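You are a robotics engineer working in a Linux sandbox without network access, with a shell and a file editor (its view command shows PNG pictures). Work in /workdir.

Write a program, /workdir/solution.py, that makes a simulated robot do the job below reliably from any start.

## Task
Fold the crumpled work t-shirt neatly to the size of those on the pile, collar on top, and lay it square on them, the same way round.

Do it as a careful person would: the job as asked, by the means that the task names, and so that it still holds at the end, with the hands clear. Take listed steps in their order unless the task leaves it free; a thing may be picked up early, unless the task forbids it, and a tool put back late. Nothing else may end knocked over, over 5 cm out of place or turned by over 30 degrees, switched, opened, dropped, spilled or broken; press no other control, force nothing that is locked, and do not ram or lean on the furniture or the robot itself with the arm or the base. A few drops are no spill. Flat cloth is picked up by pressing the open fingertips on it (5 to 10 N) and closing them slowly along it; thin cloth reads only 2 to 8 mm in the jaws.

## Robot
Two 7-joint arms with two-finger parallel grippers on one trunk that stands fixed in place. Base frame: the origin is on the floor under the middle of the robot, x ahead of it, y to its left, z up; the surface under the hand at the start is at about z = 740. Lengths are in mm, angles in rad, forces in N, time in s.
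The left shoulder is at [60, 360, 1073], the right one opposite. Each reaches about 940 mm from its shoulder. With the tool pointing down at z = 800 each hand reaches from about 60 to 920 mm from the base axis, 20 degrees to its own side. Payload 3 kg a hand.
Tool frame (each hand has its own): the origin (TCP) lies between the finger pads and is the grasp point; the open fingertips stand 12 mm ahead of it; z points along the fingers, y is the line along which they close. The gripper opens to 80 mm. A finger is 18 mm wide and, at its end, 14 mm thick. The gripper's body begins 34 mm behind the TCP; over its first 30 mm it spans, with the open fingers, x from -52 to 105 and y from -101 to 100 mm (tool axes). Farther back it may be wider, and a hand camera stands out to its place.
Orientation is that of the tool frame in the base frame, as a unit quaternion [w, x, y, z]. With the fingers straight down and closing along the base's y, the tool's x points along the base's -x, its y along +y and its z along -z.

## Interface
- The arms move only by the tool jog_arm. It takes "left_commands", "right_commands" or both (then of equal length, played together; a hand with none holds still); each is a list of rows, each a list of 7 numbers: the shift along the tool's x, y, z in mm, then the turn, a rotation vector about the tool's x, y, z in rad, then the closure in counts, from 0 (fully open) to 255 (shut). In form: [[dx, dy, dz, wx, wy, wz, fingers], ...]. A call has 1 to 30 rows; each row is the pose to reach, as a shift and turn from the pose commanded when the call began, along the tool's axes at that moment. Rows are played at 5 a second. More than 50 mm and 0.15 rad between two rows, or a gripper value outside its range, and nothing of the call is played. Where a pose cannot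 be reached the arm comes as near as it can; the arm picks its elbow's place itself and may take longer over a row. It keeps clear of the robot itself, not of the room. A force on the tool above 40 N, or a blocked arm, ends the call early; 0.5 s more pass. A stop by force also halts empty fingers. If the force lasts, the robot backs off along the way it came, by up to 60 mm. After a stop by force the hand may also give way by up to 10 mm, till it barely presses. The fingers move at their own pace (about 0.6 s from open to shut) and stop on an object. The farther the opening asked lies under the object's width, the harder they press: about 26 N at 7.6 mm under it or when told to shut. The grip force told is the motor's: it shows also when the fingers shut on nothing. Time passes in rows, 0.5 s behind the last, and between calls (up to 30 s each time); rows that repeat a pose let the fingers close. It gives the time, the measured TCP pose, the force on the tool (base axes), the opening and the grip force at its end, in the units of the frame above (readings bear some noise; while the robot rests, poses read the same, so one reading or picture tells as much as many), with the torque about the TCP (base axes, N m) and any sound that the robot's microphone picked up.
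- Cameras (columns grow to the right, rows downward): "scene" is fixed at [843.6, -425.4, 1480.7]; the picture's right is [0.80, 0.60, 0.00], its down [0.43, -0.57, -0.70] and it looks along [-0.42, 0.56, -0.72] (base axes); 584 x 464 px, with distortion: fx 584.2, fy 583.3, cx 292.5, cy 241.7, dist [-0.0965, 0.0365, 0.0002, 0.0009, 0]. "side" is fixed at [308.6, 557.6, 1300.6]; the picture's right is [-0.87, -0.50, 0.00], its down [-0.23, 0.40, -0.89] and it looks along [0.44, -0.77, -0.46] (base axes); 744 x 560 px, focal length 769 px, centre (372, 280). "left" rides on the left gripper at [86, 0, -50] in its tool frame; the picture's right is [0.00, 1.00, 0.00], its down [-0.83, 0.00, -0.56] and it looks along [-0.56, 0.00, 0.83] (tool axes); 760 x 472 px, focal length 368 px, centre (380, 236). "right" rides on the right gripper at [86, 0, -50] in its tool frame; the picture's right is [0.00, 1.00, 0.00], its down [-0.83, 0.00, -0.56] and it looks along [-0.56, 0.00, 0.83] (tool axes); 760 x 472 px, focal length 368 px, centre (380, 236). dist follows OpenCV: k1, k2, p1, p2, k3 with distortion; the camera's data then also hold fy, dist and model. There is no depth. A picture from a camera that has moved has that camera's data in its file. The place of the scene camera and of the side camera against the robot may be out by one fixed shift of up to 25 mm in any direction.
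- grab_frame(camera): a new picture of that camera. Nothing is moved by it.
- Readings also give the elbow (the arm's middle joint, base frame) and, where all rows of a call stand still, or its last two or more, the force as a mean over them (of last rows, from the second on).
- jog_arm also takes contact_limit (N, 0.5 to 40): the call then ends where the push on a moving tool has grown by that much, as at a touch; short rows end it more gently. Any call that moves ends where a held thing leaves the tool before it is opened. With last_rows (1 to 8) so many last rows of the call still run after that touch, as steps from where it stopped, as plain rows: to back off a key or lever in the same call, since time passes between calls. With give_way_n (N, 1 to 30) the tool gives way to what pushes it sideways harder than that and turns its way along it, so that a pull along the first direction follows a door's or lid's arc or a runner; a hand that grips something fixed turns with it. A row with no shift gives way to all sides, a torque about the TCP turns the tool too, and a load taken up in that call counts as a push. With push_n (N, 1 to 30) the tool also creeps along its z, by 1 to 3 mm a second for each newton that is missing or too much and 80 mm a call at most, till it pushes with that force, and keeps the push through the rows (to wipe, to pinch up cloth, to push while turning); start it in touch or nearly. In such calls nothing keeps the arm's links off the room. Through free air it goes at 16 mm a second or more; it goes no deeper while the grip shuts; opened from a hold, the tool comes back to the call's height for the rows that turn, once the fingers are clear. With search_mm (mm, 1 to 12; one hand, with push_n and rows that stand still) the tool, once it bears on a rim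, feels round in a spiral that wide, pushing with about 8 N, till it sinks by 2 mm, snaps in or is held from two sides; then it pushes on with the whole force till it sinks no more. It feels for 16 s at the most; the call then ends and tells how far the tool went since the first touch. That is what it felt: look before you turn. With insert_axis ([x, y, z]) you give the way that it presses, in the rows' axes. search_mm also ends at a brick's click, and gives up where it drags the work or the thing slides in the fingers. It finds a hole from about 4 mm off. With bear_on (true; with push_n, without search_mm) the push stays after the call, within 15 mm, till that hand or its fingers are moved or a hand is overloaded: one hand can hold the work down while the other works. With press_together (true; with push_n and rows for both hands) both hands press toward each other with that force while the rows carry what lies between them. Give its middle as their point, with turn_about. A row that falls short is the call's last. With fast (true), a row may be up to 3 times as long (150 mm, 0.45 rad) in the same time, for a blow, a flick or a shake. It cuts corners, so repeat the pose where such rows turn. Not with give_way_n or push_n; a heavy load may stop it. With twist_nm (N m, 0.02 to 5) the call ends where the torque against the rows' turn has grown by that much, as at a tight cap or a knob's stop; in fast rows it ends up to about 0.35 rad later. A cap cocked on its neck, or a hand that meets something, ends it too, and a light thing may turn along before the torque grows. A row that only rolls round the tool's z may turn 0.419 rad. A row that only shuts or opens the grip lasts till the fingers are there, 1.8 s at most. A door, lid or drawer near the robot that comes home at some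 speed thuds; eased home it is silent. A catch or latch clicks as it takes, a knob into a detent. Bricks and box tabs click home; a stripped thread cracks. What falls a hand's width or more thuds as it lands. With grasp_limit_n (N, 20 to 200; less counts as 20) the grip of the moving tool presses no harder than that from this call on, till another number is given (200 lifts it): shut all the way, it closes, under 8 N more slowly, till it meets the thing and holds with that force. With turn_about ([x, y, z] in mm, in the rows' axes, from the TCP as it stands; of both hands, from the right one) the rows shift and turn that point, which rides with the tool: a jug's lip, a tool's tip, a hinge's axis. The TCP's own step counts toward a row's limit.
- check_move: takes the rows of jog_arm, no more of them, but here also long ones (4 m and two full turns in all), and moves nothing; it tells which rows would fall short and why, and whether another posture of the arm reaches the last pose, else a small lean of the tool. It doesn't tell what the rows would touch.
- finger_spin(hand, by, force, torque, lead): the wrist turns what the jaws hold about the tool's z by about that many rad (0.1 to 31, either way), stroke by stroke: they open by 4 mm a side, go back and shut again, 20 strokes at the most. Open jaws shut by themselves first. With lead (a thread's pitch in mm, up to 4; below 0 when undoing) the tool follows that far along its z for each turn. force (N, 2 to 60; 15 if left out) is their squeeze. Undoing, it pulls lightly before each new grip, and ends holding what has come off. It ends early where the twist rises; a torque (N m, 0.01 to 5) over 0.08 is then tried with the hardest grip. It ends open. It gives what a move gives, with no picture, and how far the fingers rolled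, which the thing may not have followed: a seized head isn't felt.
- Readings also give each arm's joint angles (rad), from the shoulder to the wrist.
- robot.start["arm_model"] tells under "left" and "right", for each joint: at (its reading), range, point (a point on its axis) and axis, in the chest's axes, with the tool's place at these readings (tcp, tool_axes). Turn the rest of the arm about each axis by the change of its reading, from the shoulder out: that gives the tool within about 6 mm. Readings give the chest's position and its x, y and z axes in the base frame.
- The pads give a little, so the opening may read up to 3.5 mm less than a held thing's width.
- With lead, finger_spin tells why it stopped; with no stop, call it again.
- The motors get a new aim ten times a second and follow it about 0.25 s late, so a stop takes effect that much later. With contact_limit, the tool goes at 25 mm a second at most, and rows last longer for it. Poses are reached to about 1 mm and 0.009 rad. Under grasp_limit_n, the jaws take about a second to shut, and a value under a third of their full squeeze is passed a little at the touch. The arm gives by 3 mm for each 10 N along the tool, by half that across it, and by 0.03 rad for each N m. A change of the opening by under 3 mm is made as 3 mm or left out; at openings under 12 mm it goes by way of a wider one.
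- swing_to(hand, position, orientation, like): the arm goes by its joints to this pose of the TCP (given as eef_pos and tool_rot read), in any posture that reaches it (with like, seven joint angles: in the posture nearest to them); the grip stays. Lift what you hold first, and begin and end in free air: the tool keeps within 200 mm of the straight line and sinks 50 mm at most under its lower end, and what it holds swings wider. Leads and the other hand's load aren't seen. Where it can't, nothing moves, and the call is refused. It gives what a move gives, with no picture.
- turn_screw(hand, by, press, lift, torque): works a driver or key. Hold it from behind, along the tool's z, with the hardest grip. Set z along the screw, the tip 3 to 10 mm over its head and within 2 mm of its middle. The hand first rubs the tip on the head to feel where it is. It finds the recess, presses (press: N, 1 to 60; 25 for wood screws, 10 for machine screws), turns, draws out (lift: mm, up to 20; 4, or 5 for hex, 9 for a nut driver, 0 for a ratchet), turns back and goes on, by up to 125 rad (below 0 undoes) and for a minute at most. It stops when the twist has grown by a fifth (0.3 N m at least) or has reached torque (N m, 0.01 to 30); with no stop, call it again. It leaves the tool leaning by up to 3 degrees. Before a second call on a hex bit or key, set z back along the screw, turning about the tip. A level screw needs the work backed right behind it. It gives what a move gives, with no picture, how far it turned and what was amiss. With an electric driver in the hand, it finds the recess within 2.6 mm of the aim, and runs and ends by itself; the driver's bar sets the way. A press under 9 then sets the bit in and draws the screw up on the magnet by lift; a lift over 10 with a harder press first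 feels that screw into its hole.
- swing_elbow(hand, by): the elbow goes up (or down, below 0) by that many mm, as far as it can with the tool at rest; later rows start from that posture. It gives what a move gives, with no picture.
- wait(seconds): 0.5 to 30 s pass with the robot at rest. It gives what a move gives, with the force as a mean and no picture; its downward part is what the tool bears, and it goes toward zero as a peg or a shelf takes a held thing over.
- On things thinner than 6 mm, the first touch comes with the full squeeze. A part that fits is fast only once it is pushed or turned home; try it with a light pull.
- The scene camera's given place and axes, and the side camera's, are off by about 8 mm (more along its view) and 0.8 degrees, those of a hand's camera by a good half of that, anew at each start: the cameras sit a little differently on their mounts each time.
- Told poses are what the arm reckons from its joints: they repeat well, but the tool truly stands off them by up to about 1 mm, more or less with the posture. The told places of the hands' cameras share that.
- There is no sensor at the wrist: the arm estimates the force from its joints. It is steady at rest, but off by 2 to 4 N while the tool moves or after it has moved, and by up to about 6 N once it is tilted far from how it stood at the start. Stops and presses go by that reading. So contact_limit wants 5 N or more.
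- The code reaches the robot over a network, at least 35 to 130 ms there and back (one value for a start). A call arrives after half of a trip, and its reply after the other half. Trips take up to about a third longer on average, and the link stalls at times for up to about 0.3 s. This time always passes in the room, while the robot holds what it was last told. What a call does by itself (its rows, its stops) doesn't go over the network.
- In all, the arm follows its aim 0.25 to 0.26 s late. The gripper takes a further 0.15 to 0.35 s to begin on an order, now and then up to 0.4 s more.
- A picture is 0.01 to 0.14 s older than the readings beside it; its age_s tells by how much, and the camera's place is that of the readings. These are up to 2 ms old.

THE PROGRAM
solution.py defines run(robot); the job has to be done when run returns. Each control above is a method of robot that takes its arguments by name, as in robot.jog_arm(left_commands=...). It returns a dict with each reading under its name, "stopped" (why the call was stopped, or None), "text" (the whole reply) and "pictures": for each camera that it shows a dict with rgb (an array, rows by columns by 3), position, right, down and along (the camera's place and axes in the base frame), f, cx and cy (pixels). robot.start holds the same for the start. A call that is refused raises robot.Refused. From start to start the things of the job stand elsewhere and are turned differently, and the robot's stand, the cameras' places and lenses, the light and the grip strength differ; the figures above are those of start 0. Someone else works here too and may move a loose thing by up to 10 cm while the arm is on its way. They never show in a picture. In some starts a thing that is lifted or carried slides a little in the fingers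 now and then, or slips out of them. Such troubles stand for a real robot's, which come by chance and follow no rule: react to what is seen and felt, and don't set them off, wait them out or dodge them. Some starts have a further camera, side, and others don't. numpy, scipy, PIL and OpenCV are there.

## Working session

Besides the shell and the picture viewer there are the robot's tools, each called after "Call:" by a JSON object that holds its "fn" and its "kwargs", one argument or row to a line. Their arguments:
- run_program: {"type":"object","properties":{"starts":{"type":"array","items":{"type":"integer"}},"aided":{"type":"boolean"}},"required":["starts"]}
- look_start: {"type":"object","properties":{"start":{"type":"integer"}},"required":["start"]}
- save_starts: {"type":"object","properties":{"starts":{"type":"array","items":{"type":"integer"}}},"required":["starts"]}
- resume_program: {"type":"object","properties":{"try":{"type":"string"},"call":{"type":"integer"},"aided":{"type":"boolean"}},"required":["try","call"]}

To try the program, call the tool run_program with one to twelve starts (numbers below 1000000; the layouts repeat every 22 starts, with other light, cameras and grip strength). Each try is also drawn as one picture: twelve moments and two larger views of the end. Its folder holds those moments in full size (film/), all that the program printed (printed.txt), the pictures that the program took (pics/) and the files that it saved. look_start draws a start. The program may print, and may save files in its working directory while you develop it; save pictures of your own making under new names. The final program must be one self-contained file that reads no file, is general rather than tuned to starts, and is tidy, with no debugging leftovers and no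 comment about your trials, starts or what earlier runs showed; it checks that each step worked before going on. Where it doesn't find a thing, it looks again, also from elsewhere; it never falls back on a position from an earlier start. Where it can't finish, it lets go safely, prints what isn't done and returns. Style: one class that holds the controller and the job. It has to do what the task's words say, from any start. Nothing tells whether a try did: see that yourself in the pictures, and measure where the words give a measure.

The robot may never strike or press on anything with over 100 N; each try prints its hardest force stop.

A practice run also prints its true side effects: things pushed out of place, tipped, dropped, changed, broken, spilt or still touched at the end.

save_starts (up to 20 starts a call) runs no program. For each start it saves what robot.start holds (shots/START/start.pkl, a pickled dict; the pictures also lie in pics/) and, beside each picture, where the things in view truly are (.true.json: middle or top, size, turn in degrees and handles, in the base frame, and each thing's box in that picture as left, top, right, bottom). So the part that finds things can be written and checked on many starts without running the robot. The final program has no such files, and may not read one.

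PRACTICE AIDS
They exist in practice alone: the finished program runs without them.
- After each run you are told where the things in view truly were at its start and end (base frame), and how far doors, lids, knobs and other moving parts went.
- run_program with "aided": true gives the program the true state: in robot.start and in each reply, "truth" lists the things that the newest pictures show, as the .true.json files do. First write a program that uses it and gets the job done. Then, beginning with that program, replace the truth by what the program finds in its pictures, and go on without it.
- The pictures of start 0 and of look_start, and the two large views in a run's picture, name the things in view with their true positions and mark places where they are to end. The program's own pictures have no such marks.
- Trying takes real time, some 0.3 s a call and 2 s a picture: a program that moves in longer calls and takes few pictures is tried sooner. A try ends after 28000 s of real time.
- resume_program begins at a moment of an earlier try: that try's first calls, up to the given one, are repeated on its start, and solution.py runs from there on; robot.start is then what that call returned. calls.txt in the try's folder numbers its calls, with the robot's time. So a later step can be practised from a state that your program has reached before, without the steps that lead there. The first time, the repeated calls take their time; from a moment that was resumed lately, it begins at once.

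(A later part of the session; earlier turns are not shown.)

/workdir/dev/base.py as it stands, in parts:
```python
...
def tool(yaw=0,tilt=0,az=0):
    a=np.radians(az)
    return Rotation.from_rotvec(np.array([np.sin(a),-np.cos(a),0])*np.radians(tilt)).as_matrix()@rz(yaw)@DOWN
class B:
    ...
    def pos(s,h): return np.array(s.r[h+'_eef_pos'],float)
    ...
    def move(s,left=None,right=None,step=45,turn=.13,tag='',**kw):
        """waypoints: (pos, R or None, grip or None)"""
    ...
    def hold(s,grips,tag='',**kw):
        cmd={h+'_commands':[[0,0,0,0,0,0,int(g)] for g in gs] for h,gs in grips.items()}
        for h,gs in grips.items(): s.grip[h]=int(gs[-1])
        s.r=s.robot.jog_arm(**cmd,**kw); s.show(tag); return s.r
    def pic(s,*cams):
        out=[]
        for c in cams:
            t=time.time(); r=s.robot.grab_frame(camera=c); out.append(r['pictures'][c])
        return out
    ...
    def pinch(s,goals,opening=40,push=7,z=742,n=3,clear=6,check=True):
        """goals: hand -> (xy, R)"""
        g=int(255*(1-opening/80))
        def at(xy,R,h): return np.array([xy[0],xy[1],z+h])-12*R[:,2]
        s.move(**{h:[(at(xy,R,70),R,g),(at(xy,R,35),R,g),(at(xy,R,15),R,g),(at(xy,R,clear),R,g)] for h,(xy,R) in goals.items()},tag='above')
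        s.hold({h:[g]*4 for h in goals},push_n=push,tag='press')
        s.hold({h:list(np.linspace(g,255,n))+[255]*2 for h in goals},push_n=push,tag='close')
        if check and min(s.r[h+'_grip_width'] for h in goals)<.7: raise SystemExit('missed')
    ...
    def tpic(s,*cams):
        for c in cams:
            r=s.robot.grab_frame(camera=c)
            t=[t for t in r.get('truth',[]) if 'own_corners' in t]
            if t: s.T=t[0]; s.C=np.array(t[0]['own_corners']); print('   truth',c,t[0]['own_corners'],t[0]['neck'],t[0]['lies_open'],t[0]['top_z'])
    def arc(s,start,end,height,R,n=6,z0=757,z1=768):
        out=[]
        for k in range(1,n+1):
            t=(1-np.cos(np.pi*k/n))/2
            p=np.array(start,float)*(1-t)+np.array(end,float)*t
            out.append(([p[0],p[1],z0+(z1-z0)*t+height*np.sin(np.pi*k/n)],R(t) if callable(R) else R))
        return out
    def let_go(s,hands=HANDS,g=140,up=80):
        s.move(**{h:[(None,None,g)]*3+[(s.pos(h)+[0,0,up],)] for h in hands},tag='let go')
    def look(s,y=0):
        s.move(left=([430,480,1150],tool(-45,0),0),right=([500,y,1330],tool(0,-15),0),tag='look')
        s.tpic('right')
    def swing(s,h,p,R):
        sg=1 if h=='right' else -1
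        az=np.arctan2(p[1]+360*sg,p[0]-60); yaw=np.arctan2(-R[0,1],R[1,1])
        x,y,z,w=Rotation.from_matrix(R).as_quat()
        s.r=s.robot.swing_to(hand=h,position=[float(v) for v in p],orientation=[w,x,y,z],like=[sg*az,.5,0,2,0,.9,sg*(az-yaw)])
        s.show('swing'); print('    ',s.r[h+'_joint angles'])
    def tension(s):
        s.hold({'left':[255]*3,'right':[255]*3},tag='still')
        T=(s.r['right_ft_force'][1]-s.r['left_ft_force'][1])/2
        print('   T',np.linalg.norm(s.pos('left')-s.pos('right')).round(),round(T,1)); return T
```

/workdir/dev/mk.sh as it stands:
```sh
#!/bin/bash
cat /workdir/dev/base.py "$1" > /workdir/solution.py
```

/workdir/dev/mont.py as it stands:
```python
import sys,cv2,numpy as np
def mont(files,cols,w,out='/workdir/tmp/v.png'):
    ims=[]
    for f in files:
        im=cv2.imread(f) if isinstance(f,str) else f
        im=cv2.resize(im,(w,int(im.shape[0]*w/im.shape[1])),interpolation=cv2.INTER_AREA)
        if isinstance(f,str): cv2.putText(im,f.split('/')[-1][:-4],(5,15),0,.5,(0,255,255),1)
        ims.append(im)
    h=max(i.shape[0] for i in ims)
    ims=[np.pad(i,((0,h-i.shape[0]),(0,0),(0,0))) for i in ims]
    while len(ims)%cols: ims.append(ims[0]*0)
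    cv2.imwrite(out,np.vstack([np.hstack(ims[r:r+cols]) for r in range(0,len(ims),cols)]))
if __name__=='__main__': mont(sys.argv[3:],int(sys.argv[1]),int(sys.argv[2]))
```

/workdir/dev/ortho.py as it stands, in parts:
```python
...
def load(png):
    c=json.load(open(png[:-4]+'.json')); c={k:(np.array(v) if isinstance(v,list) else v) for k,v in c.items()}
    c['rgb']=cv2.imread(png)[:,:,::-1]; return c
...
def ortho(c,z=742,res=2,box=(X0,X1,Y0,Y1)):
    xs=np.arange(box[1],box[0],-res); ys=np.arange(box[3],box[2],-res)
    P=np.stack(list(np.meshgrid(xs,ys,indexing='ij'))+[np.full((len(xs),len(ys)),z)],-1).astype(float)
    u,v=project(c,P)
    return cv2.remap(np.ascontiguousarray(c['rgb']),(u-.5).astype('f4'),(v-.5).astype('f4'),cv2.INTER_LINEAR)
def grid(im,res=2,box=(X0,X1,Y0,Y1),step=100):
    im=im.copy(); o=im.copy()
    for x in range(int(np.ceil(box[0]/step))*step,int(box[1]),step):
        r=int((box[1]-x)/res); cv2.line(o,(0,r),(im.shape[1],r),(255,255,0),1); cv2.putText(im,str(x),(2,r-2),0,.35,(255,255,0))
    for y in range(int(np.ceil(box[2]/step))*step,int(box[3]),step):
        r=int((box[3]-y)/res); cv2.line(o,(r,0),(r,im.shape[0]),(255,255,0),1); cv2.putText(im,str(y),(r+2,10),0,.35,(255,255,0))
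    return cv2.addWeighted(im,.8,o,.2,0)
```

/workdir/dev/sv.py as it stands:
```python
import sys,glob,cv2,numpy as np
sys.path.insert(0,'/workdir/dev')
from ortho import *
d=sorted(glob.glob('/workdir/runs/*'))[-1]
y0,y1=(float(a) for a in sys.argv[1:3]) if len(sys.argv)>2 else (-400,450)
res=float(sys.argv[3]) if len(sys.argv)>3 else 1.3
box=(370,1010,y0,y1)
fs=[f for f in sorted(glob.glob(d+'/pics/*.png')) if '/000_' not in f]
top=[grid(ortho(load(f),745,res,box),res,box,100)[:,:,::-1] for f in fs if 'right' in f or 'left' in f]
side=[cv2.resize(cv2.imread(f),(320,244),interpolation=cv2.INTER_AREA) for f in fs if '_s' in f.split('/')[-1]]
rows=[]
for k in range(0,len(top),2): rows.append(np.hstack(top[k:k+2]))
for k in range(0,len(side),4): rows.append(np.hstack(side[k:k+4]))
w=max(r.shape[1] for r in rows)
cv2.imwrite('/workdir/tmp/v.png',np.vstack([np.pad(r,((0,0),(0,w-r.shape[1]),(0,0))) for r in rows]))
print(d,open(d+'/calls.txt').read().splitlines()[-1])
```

View /workdir/runs/041_start1/film.png

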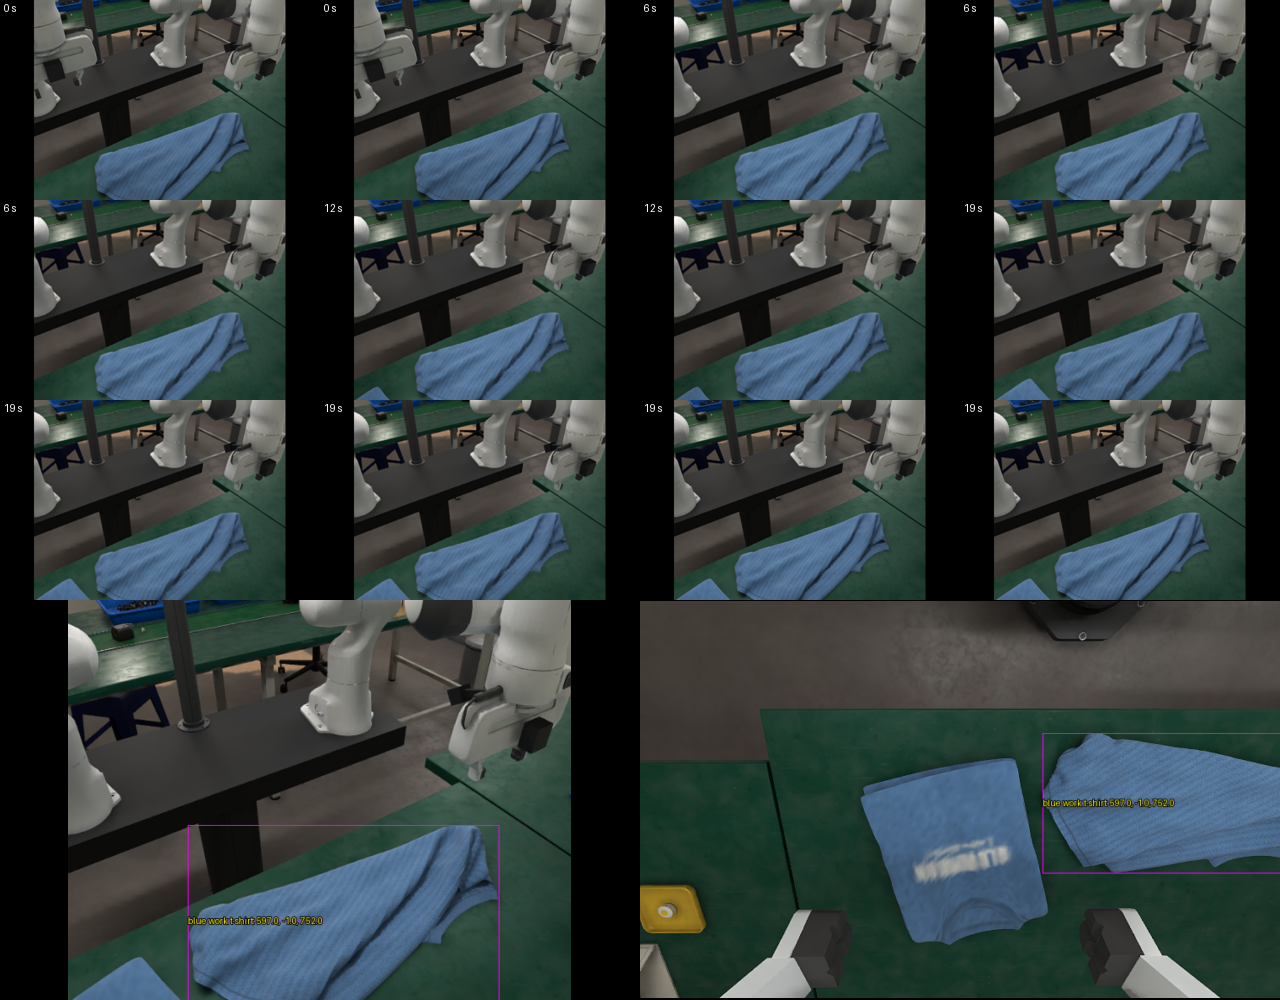

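```bash
cd /workdir; python3 - <<'E'
import sys,json,glob; sys.path.insert(0,'dev')
from ortho import *
from mont import mont
ims=[]
def one(f,cx,cy,yaw,z):
    box=(cx-230,cx+230,cy-200,cy+200)
    im=ortho(load(f),z,1,box)[:,:,::-1].copy()
    a=np.radians(yaw); R=np.array([[np.cos(a),-np.sin(a)],[np.sin(a),np.cos(a)]])
    pts=np.array([R@[sx*143,sy*186] for sx,sy in((1,1),(1,-1),(-1,-1),(-1,1))])
    q=np.c_[200-pts[:,1],230-pts[:,0]].round().astype(int)
    im=cv2.convertScaleAbs(im,alpha=1.4)
    cv2.polylines(im,[q],True,(0,0,255),1); ims.append(im); print(load(f)['position'])
for z in (779,768):
    one('runs/041_start1/pics/002_right.png',735,-542,-79,z)
    one('runs/032_start1/pics/117_right.png',735,-542,-79,z)
    one('shots/9/pics/000_right.png',684,-398,-96,z)
    one('shots/4/pics/000_side.png',713,-377,-91,z)
mont(ims,4,400)
E
```

```text
[ 409.9 -449.9 1269.8]
[ 432.6  -40.8 1400.6]
[ 454.4 -198.9 1120.8]
[ 963.5  776.4 1628. ]
[ 409.9 -449.9 1269.8]
[ 432.6  -40.8 1400.6]
[ 454.4 -198.9 1120.8]
[ 963.5  776.4 1628. ]
```

View /workdir/tmp/v.png

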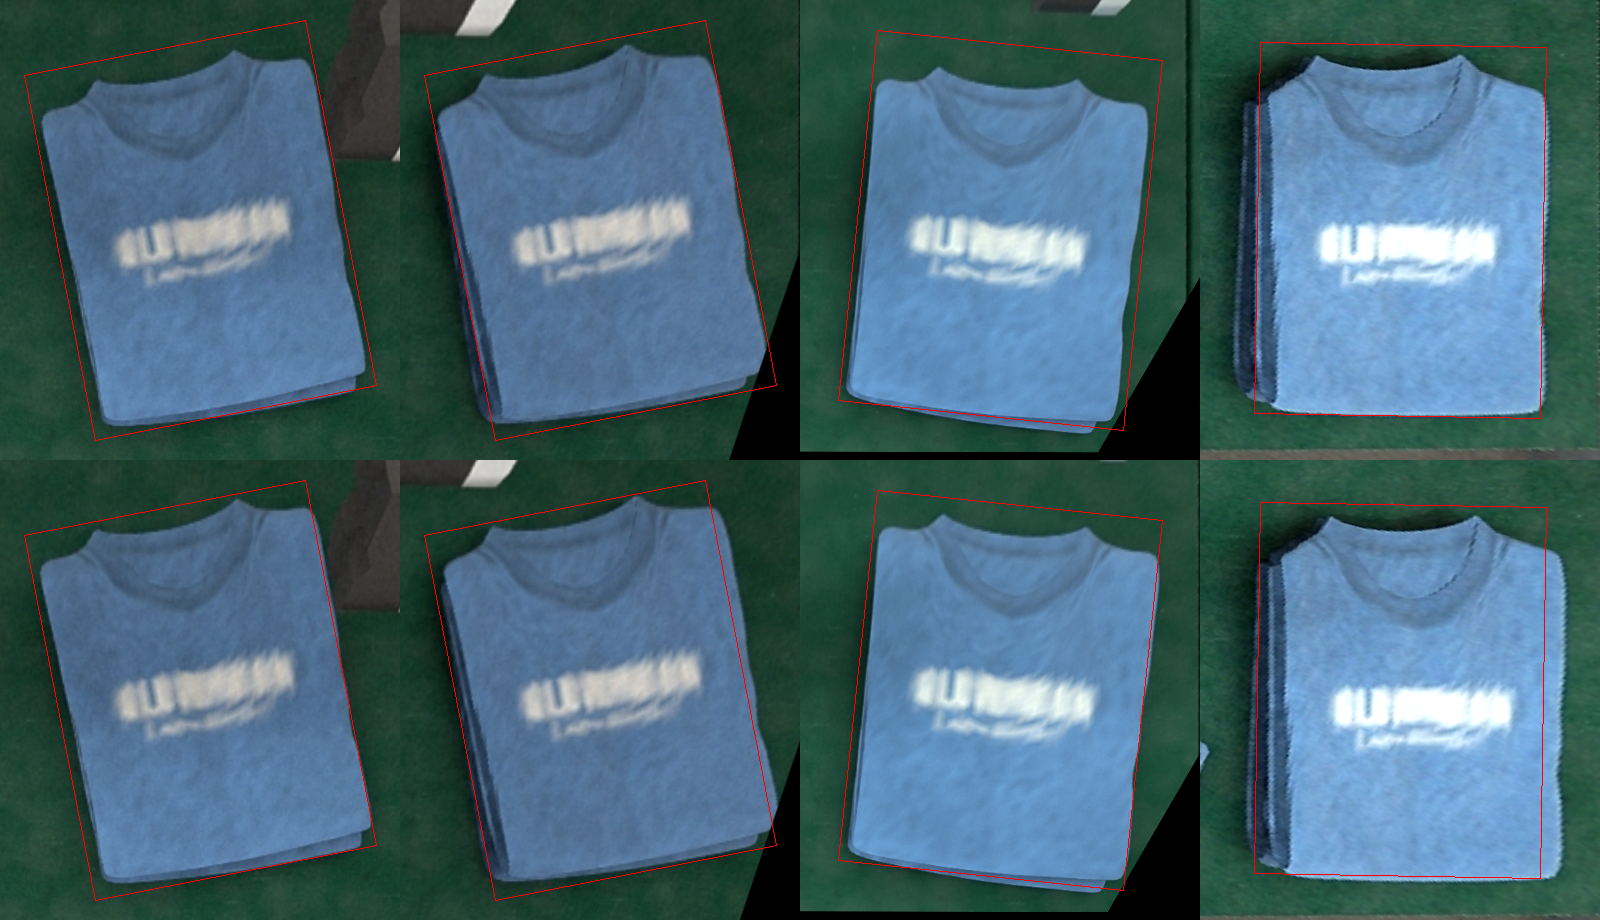

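```bash
cd /workdir; cat > dev/e32.py <<'E'
def run(robot):
    b=B(robot)
    R=tool(0,20); R2=tool(0,10)
    b.move(left=([840,230,900],R,127),right=([700,-262,950],R2,127),tag='pre')
    b.pinch({'left':((893,228),R)},opening=40,n=2)
    b.move(left=b.arc((893,228),(735,190),70,lambda t:tool(0,20-40*t),n=6),step=30,tag='sleeve')
    b.let_go(['left'],g=127)
    b.move(left=([700,318,950],tool(0)),tag='pre'); b.tpic('left')
    b.pinch({'left':((752,318),R2),'right':((792,-268),R2)},opening=40,n=2)
    b.move(left=[([752,335,770],)]+b.arc((752,335),(660,338),40,lambda t:tool(0,10-30*t),n=6,z0=770),right=[([792,-283,770],)]+b.arc((792,-283),(602,-285),75,lambda t:tool(0,10-30*t),n=6,z0=770),step=25,tag='fold')
    b.tension()
    b.let_go(g=150)
    b.look(0)
    RL,RR=tool(90,25,-90),tool(180,0,0)
    b.swing('right',[668,-255,860],RR); b.swing('left',[450,60,900],RL)
    b.move(left=([448,-238,840],),tag='pre')
    if b.pos('left')[1]>-230: return
    b.pinch({'right':((670,-260),RR),'left':((448,-238),RL)},opening=40,n=2,z=745)
    b.move(right=[([670,-250,800],),([670,-170,850],),([670,0,830],tool(180,15,50)),([670,50,790],)],left=[([448,-230,800],),([448,-150,850],),([448,0,830],),([448,45,790],)],step=30,tag='over')
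    b.let_go()
    b.swing('left',[430,480,1150],tool(-45)); b.swing('right',[500,0,1320],tool(0,-15))
    b.look(0)
E
dev/mk.sh dev/e32.py
```

```text
(no output)
```

Call:
{"fn": "resume_program", "kwargs": {
  "try": "036_start1",
  "call": 80,
  "aided": true
}}

```text
start 1: the program ran to its end; ended at 239 s after 28 calls; force stops 0; side effects: none; picture: runs/042_start1/film.png
truly, at the start (base frame, mm): blue work t-shirt middle [597.0, -1.0, 752.0], its own corners (two of the hem, then the upper outer ends) [[538.0, -256.0, 741.0], [691.0, -136.0, 742.0], [669.0, 151.0, 744.0], [567.0, -210.0, 741.0]], the middle of its top edge [706.0, 130.0, 742.0], 33% lying open
truly, at the end (base frame, mm): blue work t-shirt middle [561.0, 128.0, 753.0], its own corners (two of the hem, then the upper outer ends) [[571.0, 81.0, 746.0], [520.0, 67.0, 764.0], [509.0, 260.0, 746.0], [618.0, 246.0, 750.0]], the middle of its top edge [561.0, 367.0, 742.0], 36% lying open
267.5, 755.7] F[-1.6, 3.1, 7.1] w1.8
[188.3 real 107] fold stop=None l:[659.1, 338.8, 765.3] F[0.4, -1.6, 1.0] w3.6 r:[602.0, -285.3, 766.0] F[0.0, 3.0, 1.1] w1.8
[189.5 real 113] still stop=None l:[659.1, 338.7, 765.1] F[0.4, -1.5, 1.2] w3.5 r:[602.1, -285.7, 766.1] F[0.4, 2.5, 0.9] w1.8
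   T 627.0 2.0
[191.5 real 123] let go stop=None l:[659.8, 339.3, 843.8] F[-0.7, 0.2, -1.9] w32.5 r:[601.7, -285.8, 845.4] F[-0.7, 1.1, -0.9] w32.8
[195.4 real 127] look stop=None l:[430.2, 480.6, 1149.5] F[-0.4, 0.2, -1.2] w79.6 r:[509.1, -19.6, 1293.5] F[-0.7, 0.5, 1.0] w79.8
   truth right [[570.0, -253.0, 759.0], [517.0, -252.0, 757.0], [509.0, 260.0, 745.0], [618.0, 246.0, 750.0]] [561.0, 367.0, 742.0] 0.5 787.0
[201.5 real 131] swing stop=None l:[430.2, 480.7, 1149.5] F[-0.2, 0.4, -0.6] w79.6 r:[667.8, -254.6, 859.8] F[0.1, 0.3, 1.0] w79.8
     [0.035, 0.497, 0.141, 1.965, -0.108, 0.684, -2.901]
[207.1 real 135] swing stop=None l:[451.0, 59.9, 900.0] F[0.8, 1.7, -2.3] w79.6 r:[667.9, -254.5, 860.1] F[1.0, 0.3, -0.1] w79.8
     [0.037, 0.106, 0.604, 2.519, 0.836, 0.391, 1.442]
[209.8 real 136] pre stop=None l:[446.6, -236.6, 840.3] F[0.2, -1.0, -1.6] w79.6 r:[668.3, -254.9, 860.1] F[0.1, 0.7, 0.3] w79.8
[211.9 real 142] above stop=None l:[447.7, -234.4, 761.7] F[0.8, -0.3, -0.5] w40.6 r:[669.6, -259.8, 763.0] F[-0.2, 1.0, 1.3] w39.8
[213.3 real 148] press stop=None l:[448.1, -237.7, 757.6] F[-1.2, 4.0, 5.4] w40.4 r:[669.9, -260.0, 757.1] F[-1.7, 1.8, 2.7] w39.9
[216.1 real 164] close stop=None l:[448.5, -238.8, 756.7] F[1.2, 1.0, 5.9] w2.6 r:[670.5, -258.5, 756.2] F[-2.2, 1.9, 7.1] w3.5
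[220.2 real 188] over stop=None l:[448.0, 45.0, 785.8] F[0.4, -0.7, -1.6] w2.6 r:[668.8, 48.9, 786.7] F[0.2, -0.1, 0.8] w3.4
[227.3 real 215] let go stop=None l:[449.2, 45.3, 865.5] F[1.3, 0.0, -1.4] w36.7 r:[669.3, 47.9, 867.4] F[-0.9, 0.6, 0.0] w36.4
[231.6 real 218] swing stop=None l:[430.4, 480.6, 1149.8] F[0.0, -0.1, -1.2] w36.7 r:[669.2, 48.0, 867.4] F[-0.2, 0.1, 0.2] w36.4
     [-0.291, -0.534, -0.019, 2.393, -0.01, 1.285, -1.089]
[236.7 real 220] swing stop=None l:[430.6, 480.2, 1149.9] F[-0.5, 0.6, -1.1] w36.7 r:[499.3, -0.2, 1319.9] F[-0.5, -0.1, 0.6] w36.4
     [0.567, 0.342, 0.077, 0.925, 0.148, 2.084, 0.7]
[238.7 real 221] look stop=None l:[429.5, 479.9, 1149.7] F[-0.2, 0.8, -1.5] w79.8 r:[500.7, -0.2, 1329.9] F[-0.7, -0.1, 0.0] w79.6
   truth right [[571.0, 81.0, 746.0], [520.0, 67.0, 764.0], [509.0, 260.0, 746.0], [618.0, 246.0, 750.0]] [561.0, 367.0, 742.0] 0.36 792.0
```

```bash
cd /workdir; python3 dev/sv.py -330 450 1.2
```

```text
/workdir/runs/042_start1 108 238.8 s grab_frame
```

View /workdir/tmp/v.png

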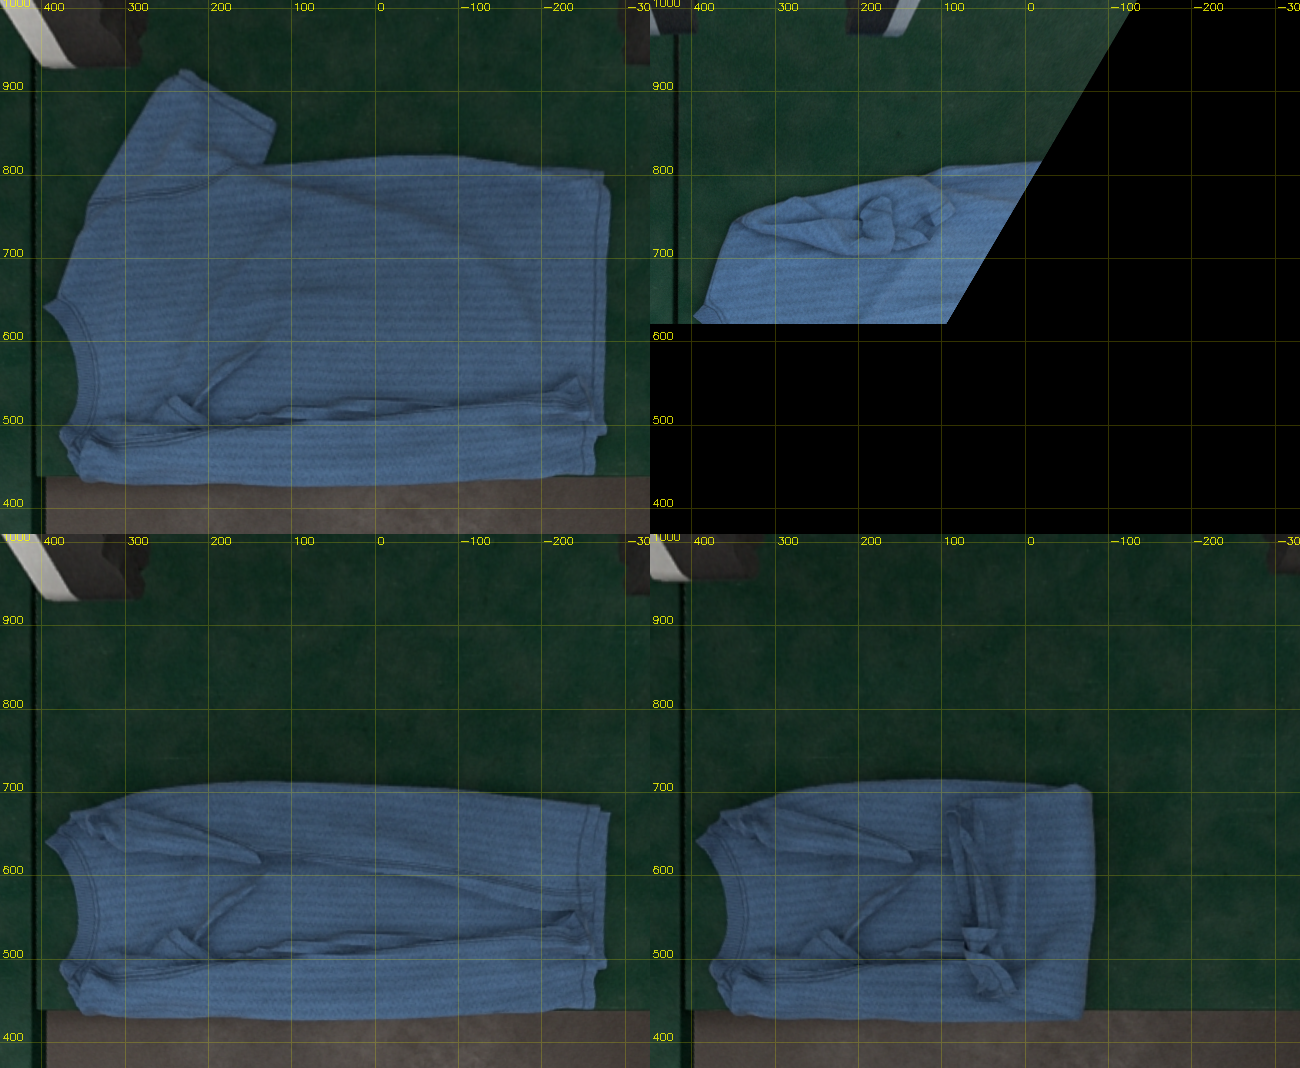

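```bash
cd /workdir; python3 - <<'E'
import sys,json,glob,os; sys.path.insert(0,'dev')
from ortho import *
from mont import mont
ims=[]
box=(250,1000,150,850)
for n in range(22):
    acc=None
    for cam in ('left','scene','side'):
        f=f'shots/{n}/pics/000_{cam}.png'
        if not os.path.exists(f): continue
        o=ortho(load(f),740,3,box)
        if acc is None: acc=o
        else: m=acc.sum(2)==0; acc[m]=o[m]
    im=grid(acc,3,box,200)[:,:,::-1].copy(); cv2.putText(im,str(n),(100,240),0,.7,(255,255,255),2); ims.append(im)
mont(ims,6,ims[0].shape[1])
E
```

```text
(no output)
```

View /workdir/tmp/v.png

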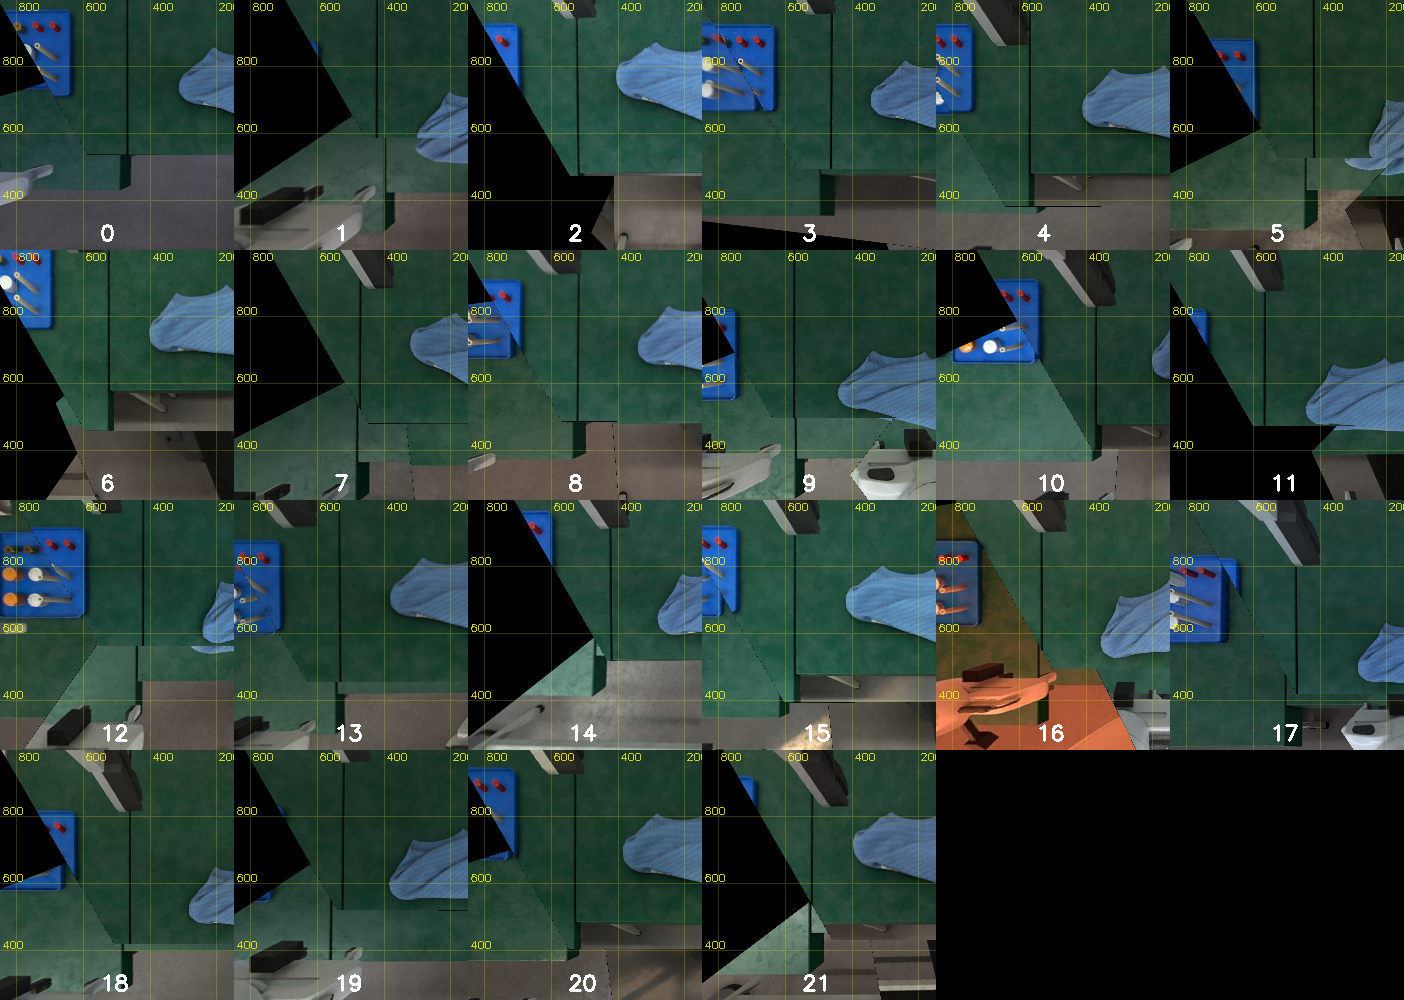

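```bash
cd /workdir; cat > dev/e33.py <<'E'
def run(robot):
    b=B(robot)
    def tail(r): print('   >>',[l for l in r['text'].splitlines() if ':' not in l[:22] or 'row' in l][-4:])
    b.move(right=([1000,-360,1000],tool(0)),tag='far'); tail(b.r)
    b.hold({'right':[0]*3},tag='zero'); tail(b.r)
    b.move(right=([700,-360,1000],tool(0)),tag='back'); tail(b.r)
    b.move(right=([500,0,1330],tool(0,-15)),step=49,turn=.149,tag='fast'); tail(b.r)
    b.hold({'right':[0]*3},tag='zero'); tail(b.r)
    print(robot.check_move(right_commands=[[0,0,300,0,0,0,0],[-900,0,300,0,0,0,0]]))
    print(robot.check_move(right_commands=[[0,0,100,0,0,0,0]]))
    b.swing('left',[430,480,1150],tool(-45))
    for y in (-450,150):
        b.swing('right',[540,y,1330],tool(0,-8)); b.pic('right')
    b.swing('right',[430,-480,1150],tool(45))
    b.swing('left',[540,150,1330],tool(0,-8)); b.pic('left')
    print(list(b.r.keys()))
E
dev/mk.sh dev/e33.py
```

```text
(no output)
```

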